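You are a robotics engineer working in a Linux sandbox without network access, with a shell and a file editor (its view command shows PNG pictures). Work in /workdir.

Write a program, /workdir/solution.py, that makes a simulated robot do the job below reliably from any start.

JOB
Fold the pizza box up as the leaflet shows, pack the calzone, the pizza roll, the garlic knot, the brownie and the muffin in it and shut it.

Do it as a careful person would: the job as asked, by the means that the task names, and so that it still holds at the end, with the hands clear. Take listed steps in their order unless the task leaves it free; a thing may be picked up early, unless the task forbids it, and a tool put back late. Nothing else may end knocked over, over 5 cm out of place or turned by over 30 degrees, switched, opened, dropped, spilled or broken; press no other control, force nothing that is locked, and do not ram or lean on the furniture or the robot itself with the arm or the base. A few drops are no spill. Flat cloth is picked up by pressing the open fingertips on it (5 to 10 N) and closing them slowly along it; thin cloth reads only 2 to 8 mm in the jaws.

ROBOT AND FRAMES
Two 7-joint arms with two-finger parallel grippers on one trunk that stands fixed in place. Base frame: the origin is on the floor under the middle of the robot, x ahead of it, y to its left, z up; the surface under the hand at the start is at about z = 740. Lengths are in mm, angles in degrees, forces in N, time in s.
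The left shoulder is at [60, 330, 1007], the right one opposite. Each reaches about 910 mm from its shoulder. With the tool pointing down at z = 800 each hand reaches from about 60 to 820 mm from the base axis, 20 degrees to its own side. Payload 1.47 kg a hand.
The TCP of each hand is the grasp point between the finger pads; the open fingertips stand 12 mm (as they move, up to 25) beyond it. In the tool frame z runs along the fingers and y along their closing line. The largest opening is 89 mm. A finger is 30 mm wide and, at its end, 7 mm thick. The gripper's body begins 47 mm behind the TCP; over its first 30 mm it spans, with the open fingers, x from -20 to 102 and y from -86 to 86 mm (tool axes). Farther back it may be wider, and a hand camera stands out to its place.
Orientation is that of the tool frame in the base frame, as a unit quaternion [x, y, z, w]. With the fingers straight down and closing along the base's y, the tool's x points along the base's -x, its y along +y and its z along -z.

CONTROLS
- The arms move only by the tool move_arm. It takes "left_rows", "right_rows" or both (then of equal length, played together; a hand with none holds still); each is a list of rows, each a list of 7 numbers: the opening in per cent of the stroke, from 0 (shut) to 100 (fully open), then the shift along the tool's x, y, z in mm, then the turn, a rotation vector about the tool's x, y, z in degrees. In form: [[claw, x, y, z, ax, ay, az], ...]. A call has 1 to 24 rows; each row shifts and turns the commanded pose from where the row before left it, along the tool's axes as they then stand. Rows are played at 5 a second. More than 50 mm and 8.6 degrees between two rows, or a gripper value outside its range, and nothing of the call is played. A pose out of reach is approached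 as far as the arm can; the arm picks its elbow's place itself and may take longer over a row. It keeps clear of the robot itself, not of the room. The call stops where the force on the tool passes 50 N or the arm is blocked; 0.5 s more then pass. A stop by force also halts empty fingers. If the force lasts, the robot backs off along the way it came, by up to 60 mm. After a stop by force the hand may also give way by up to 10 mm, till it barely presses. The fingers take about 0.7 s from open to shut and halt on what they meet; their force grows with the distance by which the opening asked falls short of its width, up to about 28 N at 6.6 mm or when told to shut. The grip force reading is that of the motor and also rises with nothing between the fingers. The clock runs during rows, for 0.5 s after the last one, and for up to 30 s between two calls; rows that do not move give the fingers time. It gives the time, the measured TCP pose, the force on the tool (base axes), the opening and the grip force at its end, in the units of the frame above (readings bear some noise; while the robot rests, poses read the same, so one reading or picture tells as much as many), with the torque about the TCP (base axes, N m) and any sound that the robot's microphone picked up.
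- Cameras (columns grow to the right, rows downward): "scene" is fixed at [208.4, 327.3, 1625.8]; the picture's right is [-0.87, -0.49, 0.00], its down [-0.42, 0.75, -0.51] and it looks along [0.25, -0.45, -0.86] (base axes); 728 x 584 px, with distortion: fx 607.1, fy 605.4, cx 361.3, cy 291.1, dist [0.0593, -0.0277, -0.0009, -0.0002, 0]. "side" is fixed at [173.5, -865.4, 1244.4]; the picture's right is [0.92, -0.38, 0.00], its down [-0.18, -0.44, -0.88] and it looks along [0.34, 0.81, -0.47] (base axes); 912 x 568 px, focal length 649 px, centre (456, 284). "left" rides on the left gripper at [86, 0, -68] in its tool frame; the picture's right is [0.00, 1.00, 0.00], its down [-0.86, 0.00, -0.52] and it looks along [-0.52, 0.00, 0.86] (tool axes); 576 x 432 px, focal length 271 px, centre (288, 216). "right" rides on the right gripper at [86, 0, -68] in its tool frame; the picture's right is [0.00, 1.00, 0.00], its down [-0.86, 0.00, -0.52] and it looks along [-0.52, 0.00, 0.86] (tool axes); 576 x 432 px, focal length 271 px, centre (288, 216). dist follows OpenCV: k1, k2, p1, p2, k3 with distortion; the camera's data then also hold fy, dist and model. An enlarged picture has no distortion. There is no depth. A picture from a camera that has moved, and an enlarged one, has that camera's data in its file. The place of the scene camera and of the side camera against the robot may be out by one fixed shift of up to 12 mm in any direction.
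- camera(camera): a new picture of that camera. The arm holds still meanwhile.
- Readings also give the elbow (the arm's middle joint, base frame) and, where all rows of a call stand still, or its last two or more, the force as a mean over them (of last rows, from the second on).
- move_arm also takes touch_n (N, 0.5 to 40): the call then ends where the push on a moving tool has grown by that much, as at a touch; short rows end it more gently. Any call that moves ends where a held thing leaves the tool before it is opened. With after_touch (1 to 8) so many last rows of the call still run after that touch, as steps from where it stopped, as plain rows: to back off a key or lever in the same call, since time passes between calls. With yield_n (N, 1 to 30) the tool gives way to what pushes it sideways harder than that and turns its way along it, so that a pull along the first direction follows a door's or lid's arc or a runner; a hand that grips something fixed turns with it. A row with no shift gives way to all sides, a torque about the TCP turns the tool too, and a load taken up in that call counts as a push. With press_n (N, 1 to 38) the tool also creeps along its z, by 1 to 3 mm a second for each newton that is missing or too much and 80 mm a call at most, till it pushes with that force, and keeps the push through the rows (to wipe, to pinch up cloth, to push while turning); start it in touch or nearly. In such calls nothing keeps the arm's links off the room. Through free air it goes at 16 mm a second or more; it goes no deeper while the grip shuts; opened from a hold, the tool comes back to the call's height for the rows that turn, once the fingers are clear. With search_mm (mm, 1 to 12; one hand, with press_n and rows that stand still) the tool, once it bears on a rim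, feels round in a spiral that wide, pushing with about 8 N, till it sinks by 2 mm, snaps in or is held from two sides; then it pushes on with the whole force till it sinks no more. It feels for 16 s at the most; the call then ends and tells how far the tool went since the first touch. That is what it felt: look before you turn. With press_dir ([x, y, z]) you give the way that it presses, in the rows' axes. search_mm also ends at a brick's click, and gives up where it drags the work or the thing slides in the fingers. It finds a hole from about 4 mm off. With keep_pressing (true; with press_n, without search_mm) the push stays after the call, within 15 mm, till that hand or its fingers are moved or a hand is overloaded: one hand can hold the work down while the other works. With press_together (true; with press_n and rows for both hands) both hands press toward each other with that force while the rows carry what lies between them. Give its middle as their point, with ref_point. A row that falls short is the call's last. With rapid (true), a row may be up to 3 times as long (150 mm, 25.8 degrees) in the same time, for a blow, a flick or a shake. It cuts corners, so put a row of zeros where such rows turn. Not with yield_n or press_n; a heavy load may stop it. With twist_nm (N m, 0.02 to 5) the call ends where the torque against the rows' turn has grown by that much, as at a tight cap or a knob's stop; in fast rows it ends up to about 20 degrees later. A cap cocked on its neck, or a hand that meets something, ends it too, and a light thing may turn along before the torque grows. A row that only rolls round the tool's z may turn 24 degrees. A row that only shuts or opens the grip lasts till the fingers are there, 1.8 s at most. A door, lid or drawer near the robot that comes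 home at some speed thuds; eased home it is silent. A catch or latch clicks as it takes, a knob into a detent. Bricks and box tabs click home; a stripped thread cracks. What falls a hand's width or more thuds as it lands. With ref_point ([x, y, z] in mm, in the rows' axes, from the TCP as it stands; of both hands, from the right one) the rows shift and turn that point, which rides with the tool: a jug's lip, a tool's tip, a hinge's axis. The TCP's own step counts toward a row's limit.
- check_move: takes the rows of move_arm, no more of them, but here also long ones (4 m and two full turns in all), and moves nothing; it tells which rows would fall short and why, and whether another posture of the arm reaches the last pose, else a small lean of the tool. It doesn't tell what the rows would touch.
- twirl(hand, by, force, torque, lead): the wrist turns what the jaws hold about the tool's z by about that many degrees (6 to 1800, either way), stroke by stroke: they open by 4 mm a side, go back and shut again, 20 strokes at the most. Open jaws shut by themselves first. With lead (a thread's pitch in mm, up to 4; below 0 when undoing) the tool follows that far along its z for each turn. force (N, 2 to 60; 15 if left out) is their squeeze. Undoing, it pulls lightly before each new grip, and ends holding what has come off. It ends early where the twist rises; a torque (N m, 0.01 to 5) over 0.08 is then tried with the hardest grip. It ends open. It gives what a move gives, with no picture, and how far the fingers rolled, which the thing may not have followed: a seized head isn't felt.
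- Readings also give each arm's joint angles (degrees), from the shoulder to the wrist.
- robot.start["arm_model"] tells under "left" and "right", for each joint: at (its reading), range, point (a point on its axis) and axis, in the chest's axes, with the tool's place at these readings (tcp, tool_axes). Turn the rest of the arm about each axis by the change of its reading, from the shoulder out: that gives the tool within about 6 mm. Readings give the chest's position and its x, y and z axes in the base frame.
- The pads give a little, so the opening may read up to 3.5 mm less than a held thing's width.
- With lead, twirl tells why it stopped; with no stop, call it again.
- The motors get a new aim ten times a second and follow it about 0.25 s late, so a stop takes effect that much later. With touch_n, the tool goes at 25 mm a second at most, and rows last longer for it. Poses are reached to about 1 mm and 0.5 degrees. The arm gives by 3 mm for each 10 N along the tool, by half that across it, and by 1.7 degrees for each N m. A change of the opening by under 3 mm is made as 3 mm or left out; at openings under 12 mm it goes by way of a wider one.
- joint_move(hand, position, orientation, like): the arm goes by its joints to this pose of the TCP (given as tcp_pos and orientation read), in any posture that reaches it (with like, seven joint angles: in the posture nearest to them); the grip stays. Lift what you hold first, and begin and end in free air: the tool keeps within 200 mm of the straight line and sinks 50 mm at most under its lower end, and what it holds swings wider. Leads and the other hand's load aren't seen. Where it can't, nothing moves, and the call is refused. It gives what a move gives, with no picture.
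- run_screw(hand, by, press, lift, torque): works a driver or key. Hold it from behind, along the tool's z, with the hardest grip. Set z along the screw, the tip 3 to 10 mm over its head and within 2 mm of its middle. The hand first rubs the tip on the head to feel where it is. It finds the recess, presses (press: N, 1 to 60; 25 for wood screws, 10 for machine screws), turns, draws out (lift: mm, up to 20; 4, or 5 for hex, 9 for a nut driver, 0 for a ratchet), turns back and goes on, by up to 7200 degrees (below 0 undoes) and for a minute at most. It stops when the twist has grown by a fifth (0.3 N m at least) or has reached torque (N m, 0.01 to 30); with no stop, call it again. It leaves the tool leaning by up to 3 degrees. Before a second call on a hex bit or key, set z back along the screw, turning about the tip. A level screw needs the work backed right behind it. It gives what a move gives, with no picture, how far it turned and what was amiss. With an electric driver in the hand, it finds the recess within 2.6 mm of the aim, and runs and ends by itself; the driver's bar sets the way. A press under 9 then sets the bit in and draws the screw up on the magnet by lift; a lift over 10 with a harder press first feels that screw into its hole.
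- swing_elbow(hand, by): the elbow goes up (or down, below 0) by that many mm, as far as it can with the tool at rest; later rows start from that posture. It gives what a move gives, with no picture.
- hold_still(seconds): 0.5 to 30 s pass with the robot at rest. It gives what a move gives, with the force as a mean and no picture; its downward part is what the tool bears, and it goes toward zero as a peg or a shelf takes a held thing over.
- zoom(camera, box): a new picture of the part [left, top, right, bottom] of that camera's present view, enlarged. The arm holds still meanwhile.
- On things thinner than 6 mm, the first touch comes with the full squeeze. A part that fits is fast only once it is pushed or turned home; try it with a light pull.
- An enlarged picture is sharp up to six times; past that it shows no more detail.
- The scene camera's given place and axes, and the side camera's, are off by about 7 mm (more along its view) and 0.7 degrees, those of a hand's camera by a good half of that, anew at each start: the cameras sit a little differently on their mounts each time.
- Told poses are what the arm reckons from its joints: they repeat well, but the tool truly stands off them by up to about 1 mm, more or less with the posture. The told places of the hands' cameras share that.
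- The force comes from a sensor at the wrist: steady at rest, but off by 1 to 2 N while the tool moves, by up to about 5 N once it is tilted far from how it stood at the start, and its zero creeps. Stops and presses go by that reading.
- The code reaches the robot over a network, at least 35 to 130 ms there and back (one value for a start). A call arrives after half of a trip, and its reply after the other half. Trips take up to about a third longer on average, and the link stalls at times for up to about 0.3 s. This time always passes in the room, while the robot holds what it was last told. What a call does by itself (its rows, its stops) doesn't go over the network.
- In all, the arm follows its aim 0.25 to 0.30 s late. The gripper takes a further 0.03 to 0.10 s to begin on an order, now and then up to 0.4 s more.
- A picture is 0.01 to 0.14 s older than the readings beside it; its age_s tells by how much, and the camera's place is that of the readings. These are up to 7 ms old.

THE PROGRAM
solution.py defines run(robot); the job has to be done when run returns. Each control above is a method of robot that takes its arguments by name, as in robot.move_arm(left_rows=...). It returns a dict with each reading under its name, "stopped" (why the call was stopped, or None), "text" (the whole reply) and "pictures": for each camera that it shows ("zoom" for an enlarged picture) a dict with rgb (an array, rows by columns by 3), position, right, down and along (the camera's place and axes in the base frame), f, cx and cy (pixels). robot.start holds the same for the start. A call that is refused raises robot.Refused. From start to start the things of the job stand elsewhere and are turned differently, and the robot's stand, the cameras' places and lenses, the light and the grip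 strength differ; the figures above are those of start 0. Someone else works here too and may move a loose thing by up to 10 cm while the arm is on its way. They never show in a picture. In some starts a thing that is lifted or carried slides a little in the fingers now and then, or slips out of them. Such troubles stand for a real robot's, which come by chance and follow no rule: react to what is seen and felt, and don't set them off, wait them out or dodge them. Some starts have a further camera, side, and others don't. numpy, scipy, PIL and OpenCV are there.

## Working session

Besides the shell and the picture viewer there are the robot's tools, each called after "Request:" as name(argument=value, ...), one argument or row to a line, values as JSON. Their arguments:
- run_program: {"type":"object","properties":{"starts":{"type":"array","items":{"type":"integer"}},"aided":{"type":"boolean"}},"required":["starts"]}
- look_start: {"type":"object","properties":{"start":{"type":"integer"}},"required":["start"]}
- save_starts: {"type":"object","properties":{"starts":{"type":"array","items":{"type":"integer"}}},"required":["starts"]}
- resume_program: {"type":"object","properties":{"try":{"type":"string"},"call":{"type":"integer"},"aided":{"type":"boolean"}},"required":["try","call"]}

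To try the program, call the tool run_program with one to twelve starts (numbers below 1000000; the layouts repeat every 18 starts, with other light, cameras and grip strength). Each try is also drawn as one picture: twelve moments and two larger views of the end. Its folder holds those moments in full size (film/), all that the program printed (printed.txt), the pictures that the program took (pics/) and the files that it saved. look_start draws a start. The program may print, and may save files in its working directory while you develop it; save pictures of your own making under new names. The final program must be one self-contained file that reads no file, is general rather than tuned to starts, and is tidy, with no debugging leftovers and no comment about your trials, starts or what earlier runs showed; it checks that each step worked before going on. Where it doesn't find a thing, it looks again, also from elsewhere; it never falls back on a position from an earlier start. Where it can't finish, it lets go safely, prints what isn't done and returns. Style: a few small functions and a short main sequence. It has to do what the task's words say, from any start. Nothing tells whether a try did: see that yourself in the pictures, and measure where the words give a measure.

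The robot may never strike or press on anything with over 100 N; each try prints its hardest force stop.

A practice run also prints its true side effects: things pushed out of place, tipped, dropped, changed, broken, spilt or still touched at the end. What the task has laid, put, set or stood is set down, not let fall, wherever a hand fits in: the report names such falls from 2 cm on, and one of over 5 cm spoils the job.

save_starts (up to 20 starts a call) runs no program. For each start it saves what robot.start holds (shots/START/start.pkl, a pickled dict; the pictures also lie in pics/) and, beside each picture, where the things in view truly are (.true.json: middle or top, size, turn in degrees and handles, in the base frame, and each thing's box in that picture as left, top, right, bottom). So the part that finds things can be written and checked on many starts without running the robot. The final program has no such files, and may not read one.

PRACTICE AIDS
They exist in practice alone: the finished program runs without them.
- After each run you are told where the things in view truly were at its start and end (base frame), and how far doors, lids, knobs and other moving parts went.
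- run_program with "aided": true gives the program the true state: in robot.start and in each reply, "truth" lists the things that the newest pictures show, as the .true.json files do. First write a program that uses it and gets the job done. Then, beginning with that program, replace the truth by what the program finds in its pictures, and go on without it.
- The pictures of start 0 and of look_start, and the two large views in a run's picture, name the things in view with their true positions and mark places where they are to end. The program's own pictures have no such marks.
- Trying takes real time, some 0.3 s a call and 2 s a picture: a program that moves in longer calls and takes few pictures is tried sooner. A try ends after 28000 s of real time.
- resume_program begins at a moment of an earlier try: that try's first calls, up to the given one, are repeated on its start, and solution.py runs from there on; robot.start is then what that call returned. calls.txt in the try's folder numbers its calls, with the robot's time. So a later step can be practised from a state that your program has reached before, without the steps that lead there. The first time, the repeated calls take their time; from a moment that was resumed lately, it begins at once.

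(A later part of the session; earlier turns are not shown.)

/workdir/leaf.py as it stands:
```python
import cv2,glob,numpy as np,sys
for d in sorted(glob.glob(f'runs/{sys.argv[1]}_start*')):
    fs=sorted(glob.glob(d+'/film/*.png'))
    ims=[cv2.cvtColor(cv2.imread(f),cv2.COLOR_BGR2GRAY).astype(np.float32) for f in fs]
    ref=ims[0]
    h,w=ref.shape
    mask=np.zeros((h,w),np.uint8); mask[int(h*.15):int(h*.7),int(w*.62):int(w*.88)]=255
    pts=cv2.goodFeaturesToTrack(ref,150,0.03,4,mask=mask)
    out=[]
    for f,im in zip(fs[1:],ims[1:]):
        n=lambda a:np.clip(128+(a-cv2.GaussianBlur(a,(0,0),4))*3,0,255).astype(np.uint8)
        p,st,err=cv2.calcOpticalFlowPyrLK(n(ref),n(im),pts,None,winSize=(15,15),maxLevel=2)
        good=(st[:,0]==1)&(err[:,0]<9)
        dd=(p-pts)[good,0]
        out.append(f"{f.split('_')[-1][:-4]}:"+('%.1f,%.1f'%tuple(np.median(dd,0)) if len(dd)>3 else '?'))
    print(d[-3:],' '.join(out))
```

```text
truly, at the start (base frame, mm): pizza box middle [364.0, -138.0, 741.0], turned 165.0 degrees; calzone middle [302.0, 192.0, 764.0], turned -85.0 degrees; pizza box inside top [363.0, -140.0, 743.0], turned 165.0 degrees; pizza roll middle [404.0, 203.0, 763.0], turned -85.0 degrees; garlic knot middle [505.0, 212.0, 763.0], turned -85.0 degrees; brownie middle [359.0, 127.0, 763.0], turned -85.0 degrees; muffin middle [460.0, 136.0, 766.0], turned -85.0 degrees; bread board middle [406.0, 168.0, 746.0], turned -85.0 degrees; pizza box front wall middle [393.0, -26.0, 741.0], turned to -0.0 degrees (shut 90.0, open 0.0); pizza box inner wall middle [406.0, 22.0, 741.0], turned to 0.0 degrees (shut 90.0, open 0.0); pizza box wall top middle [400.0, -2.0, 741.0], turned to -0.0 degrees (shut 90.0, open 0.0); dishtowel middle [677.0, 156.0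, 768.0], its own corners [[634.0, 176.0, 741.0], [664.0, 237.0, 766.0], [632.0, 220.0, 768.0], [717.0, 38.0, 754.0]], 16% lying open; pizza box left side middle [471.0, -166.0, 741.0], turned to 0.0 degrees (shut 90.0, open 0.0); pizza box right side middle [257.0, -110.0, 741.0], turned to 0.0 degrees (shut 90.0, open 0.0); pizza box left front ear middle [501.0, -52.0, 741.0], turned to -0.0 degrees (shut 90.0, open 0.0); pizza box right front ear middle [287.0, 4.0, 741.0], turned to 0.0 degrees (shut 90.0, open 0.0)
truly, at the end (base frame, mm): pizza box middle [410.0, -75.0, 741.0], turned 174.0 degrees; calzone middle [411.0, -73.0, 755.0], turned 174.0 degrees; pizza box inside top [410.0, -77.0, 743.0], turned 174.0 degrees; pizza roll middle [364.0, -121.0, 754.0], turned -105.0 degrees; garlic knot middle [442.0, -127.0, 754.0], turned -107.0 degrees; brownie middle [374.0, -27.0, 754.0], turned -95.0 degrees; muffin middle [452.0, -33.0, 757.0], turned -107.0 degrees; pizza box wall top middle [419.0, 16.0, 785.0], turned to 76.3 degrees (shut 90.0, open 0.0); pizza box lid middle [410.0, -79.0, 782.0], turned to 90.9 degrees (shut 90.0, open 0.0); pizza box left back ear middle [466.0, -171.0, 763.0], turned to 90.0 degrees (shut 90.0, open 0.0); pizza box left lid wing middle [495.0, -85.0, 766.0], turned to 87.4 degrees (shut 90.0, open 0.0); pizza box left side middle [499.0, -84.0, 763.0], turned to 89.1 degrees (shut 90.0, open 0.0); pizza box inner wall middle [419.0, 12.0, 765.0], turned to 102.5 degrees (shut 90.0, open 0.0); pizza box lid flap middle [418.0, 5.0, 763.0], turned to 103.4 degrees (shut 90.0, open 0.0); pizza box front wall middle [419.0, 19.0, 763.0], turned to 89.5 degrees (shut 90.0, open 0.0); pizza box left front ear middle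 [481.0, 10.0, 763.0], turned to 89.6 degrees (shut 90.0, open 0.0)
truly, parts that move: pizza box front wall turns from 90 (shut) to 0 (open) degrees: -0 at the start, -0.3 to 90.7 on the way, 89.5 at the end; pizza box inner wall turns from 90 (shut) to 0 (open) degrees: 0 at the start, -3.5 to 130.7 on the way, 102.5 at the end; pizza box wall top turns from 90 (shut) to 0 (open) degrees: -0 at the start, -0 to 81.9 on the way, 76.3 at the end; pizza box left side turns from 90 (shut) to 0 (open) degrees: 0 at the start, 0 to 136.8 on the way, 89.1 at the end; pizza box right side turns from 90 (shut) to 0 (open) degrees: 0 at the start, 0 to 136.6 on the way, 88.5 at the end; pizza box left front ear turns from 90 (shut) to 0 (open) degrees: -0 at the start, -4.9 to 159.4 on the way, 89.6 at the end; pizza box right front ear turns from 90 (shut) to 0 (open) degrees: 0 at the start, -2.9 to 157.8 on the way, 89.6 at the end; pizza box lid flap turns from 90 (shut) to 0 (open) degrees: 0 at the start, 0 to 172 on the way, 103.4 at the end
Done: the box is folded, packed and shut.

start 214: the program ran to its end; ended at 629 s after 313 calls; force stops 0; side effects: none; picture: runs/090_start214/film.png
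truly, at the start (base frame, mm): pizza box middle [397.0, -127.0, 741.0], turned 165.0 degrees; calzone middle [320.0, 193.0, 764.0], turned -93.0 degrees; pizza box inside top [397.0, -129.0, 743.0], turned 165.0 degrees; pizza roll middle [422.0, 191.0, 763.0], turned -93.0 degrees; garlic knot middle [524.0, 186.0, 763.0], turned -93.0 degrees; brownie middle [368.0, 122.0, 763.0], turned -93.0 degrees; muffin middle [470.0, 117.0, 766.0], turned -93.0 degrees; bread board middle [420.0, 155.0, 746.0], turned -93.0 degrees; pizza box left side middle [504.0, -157.0, 741.0], turned to 0.0 degrees (shut 90.0, open 0.0); pizza box back wall middle [367.0, -239.0, 741.0], turned to -0.0 degrees (shut 90.0, open 0.0); pizza box left back ear middle [473.0, -268.0, 741.0], turned to 0.0 degrees (shut 90.0, open 0.0); pizza box front wall middle [428.0, -16.0, 741.0], turned to -0.0 degrees (shut 90.0, open 0.0); pizza box right side middle [291.0, -98.0, 741.0], turned to 0.0 degrees (shut 90.0, open 0.0); pizza box left front ear middle [535.0, -43.0, 741.0], turned to -0.0 degrees (shut 90.0, open 0.0); pizza box wall top middle [435.0, 8.0, 741.0], turned to 0.0 degrees (shut 90.0, open 0.0); pizza box right back ear middle [260.0, -209.0, 741.0], turned to 0.0 degrees (shut 90.0, open 0.0)
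truly, at the end (base frame, mm): pizza box middle [410.0, -74.0, 741.0], turned 175.0 degrees; calzone middle [408.0, -70.0, 755.0], turned 174.0 degrees; pizza box inside top [410.0, -76.0, 743.0], turned 175.0 degrees; pizza roll middle [365.0, -121.0, 754.0], turned -116.0 degrees; garlic knot middle [444.0, -128.0, 754.0], turned -110.0 degrees; brownie middle [451.0, -30.0, 754.0], turned -95.0 degrees; muffin middle [374.0, -24.0, 757.0], turned -113.0 degrees; pizza box wall top middle [418.0, 16.0, 785.0], turned to 75.6 degrees (shut 90.0, open 0.0); pizza box lid middle [410.0, -79.0, 781.0], turned to 91.4 degrees (shut 90.0, open 0.0); pizza box left back ear middle [467.0, -170.0, 763.0], turned to 90.0 degrees (shut 90.0, open 0.0); pizza box left lid wing middle [495.0, -84.0, 765.0], turned to 87.4 degrees (shut 90.0, open 0.0); pizza box left side middle [499.0, -82.0, 763.0], turned to 89.1 degrees (shut 90.0, open 0.0); pizza box inner wall middle [418.0, 13.0, 765.0], turned to 103.1 degrees (shut 90.0, open 0.0); pizza box lid flap middle [417.0, 5.0, 762.0], turned to 103.3 degrees (shut 90.0, open 0.0); pizza box front wall middle [419.0, 20.0, 763.0], turned to 89.5 degrees (shut 90.0, open 0.0); pizza box left front ear middle [480.0, 11.0, 763.0], turned to 89.6 degrees (shut 90.0, open 0.0)
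truly, parts that move: pizza box left side turns from 90 (shut) to 0 (open) degrees: 0 at the start, 0 to 136.6 on the way, 89.1 at the end; pizza box back wall turns from 90 (shut) to 0 (open) degrees: -0 at the start, -0.4 to 90.6 on the way, 89.9 at the end; pizza box left back ear turns from 90 (shut) to 0 (open) degrees: 0 at the start, -4.5 to 157.5 on the way, 90 at the end; pizza box front wall turns from 90 (shut) to 0 (open) degrees: -0 at the start, -0.3 to 90.7 on the way, 89.5 at the end; pizza box right side turns from 90 (shut) to 0 (open) degrees: 0 at the start, 0 to 137.3 on the way, 88.4 at the end; pizza box left front ear turns from 90 (shut) to 0 (open) degrees: -0 at the start, -4.6 to 159.3 on the way, 89.6 at the end; pizza box wall top turns from 90 (shut) to 0 (open) degrees: 0 at the start, 0 to 81.4 on the way, 75.6 at the end; pizza box right back ear turns from 90 (shut) to 0 (open) degrees: 0 at the start, -4.3 to 156 on the way, 89.5 at the end
Done: the box is folded, packed and shut.

start 215: the program ran to its end; ended at 609 s after 304 calls; force stops 0; side effects: pizza box lid is still touched; picture: runs/090_start215/film.png
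truly, at the start (base frame, mm): pizza box middle [379.0, -92.0, 741.0], turned -178.0 degrees; calzone middle [333.0, 203.0, 764.0], turned -88.0 degrees; pizza box inside top [379.0, -94.0, 743.0], turned -178.0 degrees; pizza roll middle [435.0, 209.0, 763.0], turned -88.0 degrees; garlic knot middle [536.0, 212.0, 763.0], turned -88.0 degrees; brownie middle [385.0, 136.0, 763.0], turned -88.0 degrees; muffin middle [487.0, 139.0, 766.0], turned -88.0 degrees; bread board middle [436.0, 173.0, 746.0], turned -88.0 degrees; pizza box front wall middle [374.0, 24.0, 741.0], turned to -0.0 degrees (shut 90.0, open 0.0); pizza box left side middle [490.0, -87.0, 741.0], turned to 0.0 degrees (shut 90.0, open 0.0); pizza box wall top middle [373.0, 49.0, 741.0], turned to 0.0 degrees (shut 90.0, open 0.0); pizza box right side middle [269.0, -96.0, 741.0], turned to 0.0 degrees (shut 90.0, open 0.0); pizza box left front ear middle [485.0, 30.0, 741.0], turned to -0.0 degrees (shut 90.0, open 0.0); pizza box inner wall middle [372.0, 73.0, 741.0], turned to 0.0 degrees (shut 90.0, open 0.0); pizza box right front ear middle [264.0, 21.0, 741.0], turned to -0.0 degrees (shut 90.0, open 0.0); pizza box back wall middle [384.0, -208.0, 741.0], turned to -0.0 degrees (shut 90.0, open 0.0)
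truly, at the end (base frame, mm): pizza box middle [440.0, -35.0, 741.0], turned -172.0 degrees; calzone middle [441.0, -36.0, 755.0], turned -171.0 degrees; pizza box inside top [441.0, -36.0, 743.0], turned -172.0 degrees; pizza roll middle [413.0, -95.0, 754.0], turned -93.0 degrees; garlic knot middle [490.0, -80.0, 754.0], turned -96.0 degrees; brownie middle [395.0, 0.0, 754.0], turned -79.0 degrees; muffin middle [473.0, 13.0, 757.0], turned -91.0 degrees; pizza box lid flap middle [447.0, -79.0, 924.0], turned to 103.5 degrees (shut 90.0, open 0.0); pizza box left lid wing middle [553.0, -110.0, 855.0], turned to 2.5 degrees (shut 90.0, open 0.0); pizza box lid middle [454.0, -126.0, 852.0], turned to 71.1 degrees (shut 90.0, open 0.0); pizza box right lid wing middle [353.0, -137.0, 854.0], turned to 7.7 degrees (shut 90.0, open 0.0); pizza box left back ear middle [518.0, -117.0, 763.0], turned to 85.7 degrees (shut 90.0, open 0.0); pizza box right side middle [352.0, -47.0, 763.0], turned to 89.7 degrees (shut 90.0, open 0.0); pizza box back wall middle [456.0, -144.0, 756.0], turned to 41.4 degrees (shut 90.0, open 0.0); pizza box left side middle [529.0, -22.0, 763.0], turned to 89.9 degrees (shut 90.0, open 0.0); pizza box right back ear middle [390.0, -136.0, 763.0], turned to 85.5 degrees (shut 90.0, open 0.0)
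truly, parts that move: pizza box front wall turns from 90 (shut) to 0 (open) degrees: -0 at the start, -0.3 to 90.7 on the way, 89.6 at the end; pizza box left side turns from 90 (shut) to 0 (open) degrees: 0 at the start, 0 to 136.7 on the way, 89.9 at the end; pizza box wall top turns from 90 (shut) to 0 (open) degrees: 0 at the start, 0 to 81 on the way, 74.9 at the end; pizza box right side turns from 90 (shut) to 0 (open) degrees: 0 at the start, 0 to 135.9 on the way, 89.7 at the end; pizza box left front ear turns from 90 (shut) to 0 (open) degrees: -0 at the start, -4.8 to 158.5 on the way, 89.6 at the end; pizza box inner wall turns from 90 (shut) to 0 (open) degrees: 0 at the start, -4.7 to 126.1 on the way, 103.8 at the end; pizza box right front ear turns from 90 (shut) to 0 (open) degrees: -0 at the start, -2 to 160.7 on the way, 89.5 at the end; pizza box back wall turns from 90 (shut) to 0 (open) degrees: -0 at the start, -0.1 to 61.5 on the way, 41.4 at the end
Stopped: the lid's wings do not go inside the walls. Not done: guide wings, press lid
```

View /workdir/runs/090_start215/film.png

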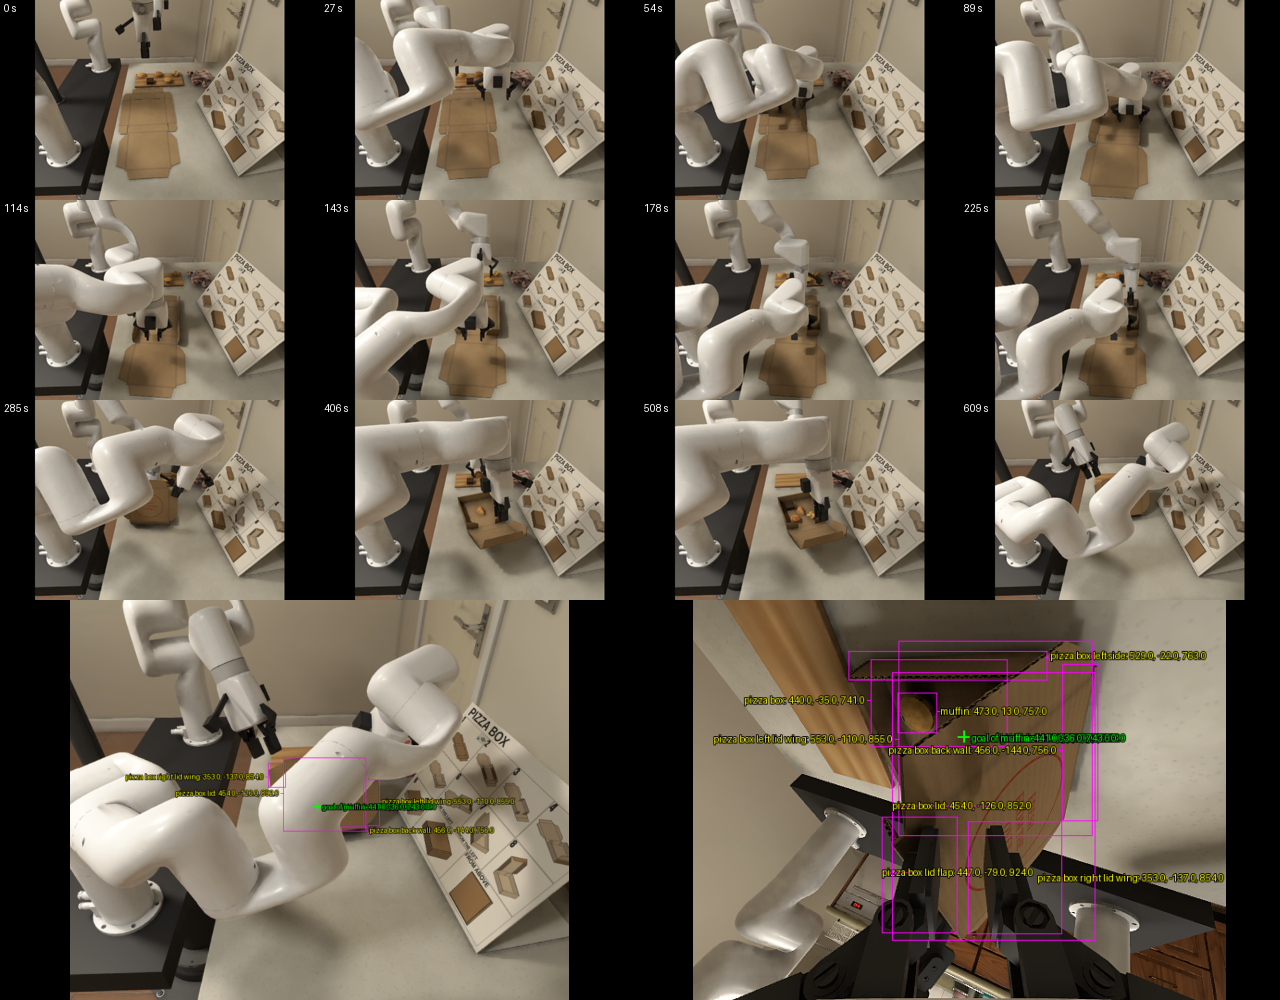

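```bash
cd /workdir; python3 leaf.py 090 | awk '{print $1,$(NF-3),$(NF-2),$(NF-1),$NF}'; tail -42 runs/090_start215/calls.txt | tr '\n' ';'; echo; tail -48 runs/090_start212/calls.txt | tr '\n' ';'; ls runs/090_start215/pics | tail -6; sed -n '/^def tuck_flap/,$p' src/d_lid.py
```

```text
204 332s:-0.0,-0.0 417s:-0.0,0.0 583s:-0.0,0.0 651s:-0.0,0.0
205 366s:-0.0,-0.0 452s:0.0,-0.0 626s:0.0,-0.0 663s:-0.0,-0.0
206 383s:0.0,0.0 472s:0.0,0.0 620s:-0.0,0.0 657s:-0.0,-0.0
207 369s:0.2,0.0 461s:0.1,-0.0 604s:? 660s:0.1,-0.0
208 325s:0.3,-0.1 410s:0.2,-0.1 569s:0.2,-0.1 658s:0.2,-0.1
209 322s:-0.0,0.1 405s:-0.0,0.0 562s:-0.0,0.0 649s:0.0,0.0
210 300s:? 423s:? 529s:? 623s:?
211 312s:-0.0,0.0 390s:0.0,0.0 518s:-0.0,0.0 612s:-0.0,0.0
212 309s:-0.0,0.0 393s:-0.0,-0.0 520s:-0.0,0.0 614s:0.0,0.0
213 362s:-0.0,-0.0 446s:-0.0,0.0 622s:-0.0,-0.0 657s:0.0,0.0
214 296s:0.0,-0.1 417s:? 515s:? 629s:0.0,0.0
215 285s:0.0,0.0 406s:-0.0,0.1 508s:-0.0,0.1 609s:0.0,0.0
263 524.9 s move_arm;264 527.2 s move_arm;265 528.3 s hold_still;266 529.5 s hold_still;267 530.6 s hold_still;268 531.6 s move_arm;269 536.5 s move_arm;270 536.6 s camera;271 538.8 s move_arm;272 538.9 s camera;273 540.9 s move_arm;274 543.9 s move_arm;275 545.2 s move_arm;276 546.4 s move_arm;277 548.3 s joint_move;278 549.7 s move_arm;279 551.1 s move_arm;280 553.0 s move_arm;281 555.2 s move_arm;282 557.9 s move_arm;283 558.7 s move_arm;284 561.0 s move_arm;285 562.5 s swing_elbow;286 563.8 s move_arm;287 566.7 s move_arm;288 569.0 s move_arm;289 575.6 s hold_still;290 580.2 s move_arm;291 583.0 s move_arm;292 584.5 s move_arm;293 587.7 s move_arm;294 590.6 s move_arm;295 592.5 s move_arm;296 594.4 s move_arm;297 597.2 s move_arm;298 599.0 s move_arm;299 600.7 s move_arm;300 603.3 s move_arm;301 605.4 s move_arm;302 606.2 s move_arm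;303 608.5 s move_arm;304 609.3 s move_arm;
257 508.3 s move_arm;258 510.5 s move_arm;259 511.6 s hold_still;260 512.7 s hold_still;261 513.7 s hold_still;262 514.7 s move_arm;263 519.5 s move_arm;264 519.6 s camera;265 521.7 s move_arm;266 521.8 s camera;267 523.8 s move_arm;268 526.8 s move_arm;269 527.8 s move_arm;270 529.0 s move_arm;271 531.1 s joint_move;272 532.4 s move_arm;273 533.8 s move_arm;274 535.6 s move_arm;275 537.8 s move_arm;276 541.0 s move_arm;277 542.5 s move_arm;278 543.9 s move_arm;279 546.1 s move_arm;280 547.5 s swing_elbow;281 548.9 s move_arm;282 551.5 s move_arm;283 553.8 s move_arm;284 560.4 s hold_still;285 565.0 s move_arm;286 567.7 s move_arm;287 569.1 s move_arm;288 572.1 s move_arm;289 574.5 s move_arm;290 576.4 s move_arm;291 578.5 s move_arm;292 580.3 s move_arm;293 581.9 s move_arm;294 583.5 s move_arm;295 586.3 s move_arm;296 591.8 s move_arm;297 594.9 s move_arm;298 597.5 s move_arm;299 604.0 s hold_still;300 605.0 s move_arm;301 609.6 s hold_still;302 610.4 s move_arm;303 613.0 s move_arm;304 614.4 s move_arm;301_left.json
301_left.png
315_left.json
315_left.png
317_left.json
317_left.png
def tuck_flap(arms, eye):
    """Backs the lid with one finger while the other folds the flap right over, and starts the lid's hinge."""
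    VIEW[0] = 'side'; VIEW[1] = (0, -100, 100); VIEW[2] = 500  # DEV
    take_front_wall(arms, eye)
    box = eye.box = FOR_SHUTTING
    arms.work("left", on_front(box))
    lid = Lid(box, 27)
    arms.jump("right", *lid.astride((250, -25), (250, 55))[:2])
    arms.travel("right", lid.astride((235, -25), (235, 55)))
    arms.work("right", lid.astride((160, -25), (160, 55)), step=20)
    log(arms, 'astride', hand='right', box=box, pic=True)  # DEV
    arms.work("right", *[Lid(box, back).astride((160, -1.5), (160, 68)) for back in (30, 40, 48)], step=20)
    log(arms, 'lifted', hand='right', box=box, pic=False)  # DEV
    lid = Lid(box, 48)
    way = [(166, (205, 55)), (168, (199, 25)), (166, (180, 27)), (160, (164, 22)), (150, (150, 14)), (143, (143, 10.5))]
    arms.work("right", *[lid.astride((along, -1.5), inner) for along, inner in way[:2]], step=10)
    arms.work("right", *[lid.astride((along, -1.5), inner) for along, inner in way[2:]], step=6)
    arms.pinch("right", "the lid", lid.on_end(143), within=(5, 16))
    log(arms, 'tuck', hand='right', box=box, pic=True)  # DEV
    arms.work("right", *[Lid(box, back).on_end(143) for back in range(58, 89, 10)], step=20)
    log(arms, 'upright', hand='right', box=box, pic=True)  # DEV
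    arms.swing_elbow("right", 1120)
    arms.work("left", on_front(box, 30))
    hover(arms, "left", (box.at(-140, 250, 150), *arms.aim["left"][1:]))
    arms.pinch("right", "the lid", *[Lid(box, 88, a).on_end(146) for a in range(10, 41, 10)], step=15, within=(5, 16))
    log(arms, 'hinge', hand='right', box=box, pic=True)  # DEV
    arms.call("hold_still", seconds=6)
```

```bash
cd /workdir; ls; cat src/d_lid.py; cat src/f_shut.py; cat src/g_main.py
```

```text
clear.py
clear2.py
ev.py
ev2.py
ev3.py
ev4.py
ev5.py
ev6.py
final.py
final_085.py
final_087.py
final_090.py
final_build.py
grip.py
k1.py
k2.py
k3.py
kin.py
leaf.py
leaffit.py
lg.sh
lg2.sh
mk.py
mkset.py
mont.py
old
pics
runs
shots
sm.sh
solution.py
src
src_045
src_048
src_072
src_079
src_080
src_084
src_086
src_087
src_090
st.sh
start0
t.py
t_room.py
tools.py
v
zm.sh


# ---------------------------------------------------------------- the lid

FOR_FAR_WING, FOR_NEAR_WING, FOR_SHUTTING = Box((400, -95), -5), Box((440, -105), 16), Box((415, -75), -3)
REST = 38


class Lid:
    """The lid's frame for given angles of the back wall and of the lid: u, along the lid, into its inner face."""

    def __init__(self, box, back, lid=0):
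        cos, sin = cos_sin(back)
        self.hinge = box.at(0, -94 - 43 * cos, 1.5 + 43 * sin)
        self.axes = box.axes @ rot(X, -back - lid) @ np.diag([1, -1, 1])

    def at(self, u, along, inward):
        return self.hinge + self.axes @ [u, along, inward]

    def pose(self, point, approach, closing, claw):
        """A pose from vectors in the lid's frame; the fingers point along approach, tool y along closing."""
        z, y = self.axes @ approach, self.axes @ closing
        return tip_pose(self.at(*point), np.column_stack([np.cross(y, z), y, z]), claw)

    def on_wing(self, side, angle, claw=0, back=0):
        """The grip on the front end of a wing folded by that angle, or that much short of it."""
        cos, sin = cos_sin(angle)
        out, normal = np.array([side * cos, 0, sin]), np.array([-side * sin, 0, cos])
        approach = -0.94 * Y - 0.342 * out
        return self.pose(side * 84.5 * X + 142 * Y + 21 * out - back * approach, approach, -normal, claw)

    def on_flap(self, angle, claw=0, back=0):
        cos, sin = cos_sin(angle)
        out = np.array([0, cos, sin])
        return self.pose(178 * Y + (15 + back) * out, -out, np.array([0, sin, -cos]), claw)

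    def on_end(self, along):
        """The firm grip on the lid's front end with the flap folded onto it."""
        return self.pose((0, along, 3.5), -Y, -Z, 0)

    def astride(self, outer, inner):
        """The pose over the lid's front end with the ends of the two pads at these (along, inward) points."""
        span = np.r_[0, np.subtract(inner, outer)]
        opening = np.linalg.norm(span)
        closing = -span / opening
        return self.pose(np.r_[0, outer] + span / 2, np.cross(closing, X), closing, opening / MM_PER_CLAW)


def on_front(box, claw=0, z=9):
    return Edge(box, "left", Y, 180).pose(90.5, z, claw, finger=0)


def take_front_wall(arms, eye):
    """Looks for the box and pinches its front wall with the left hand."""
    for _ in range(3):
        eye.find_box(RIM, -20, 10, 180)
        hover(arms, "left", on_front(eye.box, 30, 55), 80)
        if not arms.touch("left", -46 * Z, 8):
            arms.work("left", on_front(eye.box))
            if 7 < arms.width("left") < 12:
                return
            arms.work("left", on_front(eye.box, 30))
    raise Failed("the left hand has no hold of the front wall")


def raise_back_wall(arms, eye):
    """Tips the box up so that the right hand gets round the lid's far wing, and swings the lid upright by it."""
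    VIEW[0] = 'right'  # DEV
    take_front_wall(arms, eye)
    box = eye.box = FOR_FAR_WING
    tipped = [Box(box.centre, box.yaw, tilt) for tilt in (25, 17, 8, 0)]
    lid = Lid(tipped[0], -2.2, -1.4)
    hover(arms, "right", lid.on_wing(1, 0, 50, 70), 220)
    arms.work("left", on_front(box), on_front(tipped[0]), step=15)
    log(arms, 'tilted', hand='left', box=box, pic=True)  # DEV
    arms.work("right", lid.on_wing(1, 0, 50), step=20)
    arms.pinch("right", "the far wing", lid.on_wing(1, 0))
    log(arms, 'grip', hand='right', box=box, pic=True)  # DEV
    arms.move({"left": [on_front(b) for b in tipped[1:]],
               "right": [Lid(b, a).on_wing(1, 0) for b, a in zip(tipped[1:], (8, 20, 32))]}, 15)
    log(arms, 'flat', hand='right', box=box, pic=True)  # DEV
    arms.pinch("right", "the far wing", *[Lid(box, a).on_wing(1, 0) for a in (42, 52, 61, 70, 79, 88)], step=20)
    log(arms, 'up', hand='right', box=box, pic=True)  # DEV


def fold_wing(arms, box, side, back):
    """Folds the held wing past square, waits for the crease to set and lets go with the lid at rest."""
    lid = Lid(box, back)
    arms.pinch("right", "the wing", *[lid.on_wing(side, a) for a in range(15, 106, 15)])
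    log(arms, 'rolled', hand='right', box=box, pic=True)  # DEV
    arms.call("hold_still", seconds=6)
    arms.work("right", *[Lid(box, b).on_wing(side, a) for a, b in np.linspace((105, back), (60, REST), 5)[1:]], step=20)
    log(arms, 'back', hand='right', box=box, pic=True)  # DEV
    lid = Lid(box, REST)
    arms.work("right", lid.on_wing(side, 60, 25))
    arms.work("right", lid.on_wing(side, 60, 25, 80), step=25)
    log(arms, 'free', hand='right', box=box, pic=True)  # DEV


def fold_far_wing(arms, eye):
    fold_wing(arms, eye.box, 1, 88)


def fold_near_wing(arms, eye):
    """Turns the box so that the right hand reaches the near wing, and folds that."""
    VIEW[0] = 'right'  # DEV
    box = eye.box = FOR_NEAR_WING
    lid = Lid(box, REST)
    arms.move({"left": [on_front(box)], "right": [lid.on_wing(-1, 0, 80, 90)]})
    arms.travel("right", lid.on_wing(-1, 0, 80, 90))
    log(arms, 'before', hand='right', box=box, pic=True)  # DEV
    arms.work("right", lid.on_wing(-1, 0, 80), step=25)
    arms.pinch("right", "the near wing", lid.on_wing(-1, 0))
    log(arms, 'grip', hand='right', box=box, pic=True)  # DEV
    arms.work("right", *[Lid(box, a).on_wing(-1, 0) for a in (48, 58, 68)], step=20)
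    fold_wing(arms, box, -1, 68)


def fold_flap(arms, eye):
    """Folds the flap at the front end of the lid past square."""
    VIEW[0] = 'right'  # DEV
    box = eye.box
    lid = Lid(box, REST)
    arms.travel("right", lid.on_flap(0, 80, 70))
    log(arms, 'before', hand='right', box=box, pic=True)  # DEV
    arms.work("right", lid.on_flap(0, 80), step=25)
    arms.pinch("right", "the flap", lid.on_flap(0))
    log(arms, 'grip', hand='right', box=box, pic=True)  # DEV
    arms.pinch("right", "the flap", *[Lid(box, b).on_flap(a) for a, b in np.linspace((0, REST), (120, 15), 9)[1:]])
    log(arms, 'bent', hand='right', box=box, pic=True)  # DEV
    arms.call("hold_still", seconds=4)
    arms.work("right", *[Lid(box, b).on_flap(a) for a, b in np.linspace((120, 15), (68, REST), 4)[1:]], step=20)
    arms.work("right", lid.on_flap(68, 30))
    arms.work("right", lid.on_flap(68, 30, 50), step=25)
    log(arms, 'free', hand='right', box=box, pic=True)  # DEV


def tuck_flap(arms, eye):
    """Backs the lid with one finger while the other folds the flap right over, and starts the lid's hinge."""
    VIEW[0] = 'side'; VIEW[1] = (0, -100, 100); VIEW[2] = 500  # DEV
    take_front_wall(arms, eye)
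    box = eye.box = FOR_SHUTTING
    arms.work("left", on_front(box))
    lid = Lid(box, 27)
    arms.jump("right", *lid.astride((250, -25), (250, 55))[:2])
    arms.travel("right", lid.astride((235, -25), (235, 55)))
    arms.work("right", lid.astride((160, -25), (160, 55)), step=20)
    log(arms, 'astride', hand='right', box=box, pic=True)  # DEV
    arms.work("right", *[Lid(box, back).astride((160, -1.5), (160, 68)) for back in (30, 40, 48)], step=20)
    log(arms, 'lifted', hand='right', box=box, pic=False)  # DEV
    lid = Lid(box, 48)
    way = [(166, (205, 55)), (168, (199, 25)), (166, (180, 27)), (160, (164, 22)), (150, (150, 14)), (143, (143, 10.5))]
    arms.work("right", *[lid.astride((along, -1.5), inner) for along, inner in way[:2]], step=10)
    arms.work("right", *[lid.astride((along, -1.5), inner) for along, inner in way[2:]], step=6)
    arms.pinch("right", "the lid", lid.on_end(143), within=(5, 16))
    log(arms, 'tuck', hand='right', box=box, pic=True)  # DEV
    arms.work("right", *[Lid(box, back).on_end(143) for back in range(58, 89, 10)], step=20)
    log(arms, 'upright', hand='right', box=box, pic=True)  # DEV
    arms.swing_elbow("right", 1120)
    arms.work("left", on_front(box, 30))
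    hover(arms, "left", (box.at(-140, 250, 150), *arms.aim["left"][1:]))
    arms.pinch("right", "the lid", *[Lid(box, 88, a).on_end(146) for a in range(10, 41, 10)], step=15, within=(5, 16))
    log(arms, 'hinge', hand='right', box=box, pic=True)  # DEV
    arms.call("hold_still", seconds=6)


# ---------------------------------------------------------------- shutting

def at_wing(box, hand, lid, out, lift=0):
    """The pose with a fingertip's corner that far out beside the hand's wing; the other left finger lies on the lid."""
    side, lid = SIDE[hand], Lid(box, 88, lid)
    axes = box.axes @ rot(X, 22 * side) @ rot(Y, 22 * side) @ join([0, 0, 50 if hand == "left" else -180])
    claw = (22.5 + lift) / (axes[:, 1] @ lid.axes[:, 2]) / MM_PER_CLAW if hand == "left" else 0
    return tip_pose(lid.at(side * out, 120, 21) + 15 * axes[:, 0], axes, claw, 1)


def guide_wings(arms, eye):
    """Squeezes both wings in and leads the lid down by them until they are inside the side walls."""
    VIEW[0] = 'scene'; VIEW[1] = (0, -20, 80); VIEW[2] = 450  # DEV
    box = eye.box

    def both(*way, step=8):
        """Moves both hands along the way and tells how hard the one that does most presses down."""
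        stopped = arms.move({hand: [at_wing(box, hand, *place) for place in way] for hand in HANDS}, step)
        log(arms, 'arc %s' % (way[-1],), hand='right', box=box, pic=True)  # DEV
        return np.inf if stopped else max(arms.force(hand)[2] for hand in HANDS)

    arms.travel("left", at_wing(box, "left", 40, 180, 10))
    arms.travel("left", at_wing(box, "left", 40, 104, 10), at_wing(box, "left", 40, 104), step=12)
    log(arms, 'holds', hand='left', box=box, pic=False)  # DEV
    lid = Lid(box, 88, 40)
    arms.work("right", lid.astride((143, -12), (143, 50)), lid.astride((185, -20), (205, 45)), step=20)
    hover(arms, "right", at_wing(box, "right", 40, 122), 260)
    log(arms, 'beside', hand='right', box=box, pic=True)  # DEV
    for out in (72, 67):
        both((40, 102), (40, out), step=6)
        if both((50, out), (60, out)) < 13 and both((68, out), (75, out)) < 13:
            break
        both((50, out), (40, out))
    else:
        raise Failed("the lid's wings do not go inside the walls")
    both((75, out, 10), (75, 100, 10))
    arms.travel("right", arms.shifted("right", box.axes @ [10, -100, 100]))


def feel_lid(arms, box, first, last):
    """Lowers the shut left fingers between these heights until they touch the lid; gives the height they end at."""
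    arms.travel("left", tip_pose(box.at(0, 50, first), box.axes @ DOWN, 0))
    arms.touch("left", (last - first) * Z)
    log(arms, 'felt', hand='left', box=box, pic=True)  # DEV
    return arms.pose("left")[0][2] - 24.4 - TABLE


def press_lid(arms, eye):
    """Presses the lid home and feels whether it stays there."""
    VIEW[0] = 'scene'; VIEW[1] = (0, -20, 80); VIEW[2] = 450  # DEV
    box = eye.box
    rise(arms, "left", 240)
    if feel_lid(arms, box, 215, 65) > 125:
        raise Failed("the lid has sprung open")
    for seconds in (6, 15):
        if arms.move({"left": [tip_pose(box.at(0, 50, 43), box.axes @ DOWN, 0)]}, step=4, touch_n=14):
            raise Failed("something keeps the lid from shutting")
        log(arms, 'press', hand='left', box=box, pic=True)  # DEV
        arms.call("hold_still", seconds=seconds)
        rise(arms, "left", 110)
        arms.call("hold_still", seconds=4)
        if 38 < feel_lid(arms, box, 75, 35) < 49:
            return rise(arms, "left", 200)
    raise Failed("the lid does not stay shut")


# ---------------------------------------------------------------- the job

STEPS = [find_blank, raise_far_wall, draw_home, raise_near_wall, fold_ears, raise_front_wall, lock_front_wall,
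         raise_back_wall, fold_far_wing, fold_near_wing, fold_flap, pack, tuck_flap, guide_wings, press_lid]


def let_go(arms):
    """Opens the hands a little, draws them back along their fingers and takes them up."""
    for hand in HANDS:
        position, axes = arms.pose(hand)
        claw = min(100, arms.width(hand) / MM_PER_CLAW + 25)
        arms.sync(hand)
        with suppress(Failed, arms.robot.Refused):
            arms.work(hand, (position, axes, claw), (position - 60 * axes[:, 2], axes, claw))
            rise(arms, hand, 200)


def run(robot):
    arms = Arms(robot)
    eye = Eye(arms)
    for index, step in enumerate(STEPS):
        try:
            step(arms, eye)
        except (Failed, robot.Refused) as trouble:
            let_go(arms)
            print(f"Stopped: {trouble}. Not done:", ", ".join(s.__name__.replace("_", " ") for s in STEPS[index:]))
            return
    print("Done: the box is folded, packed and shut.")
```

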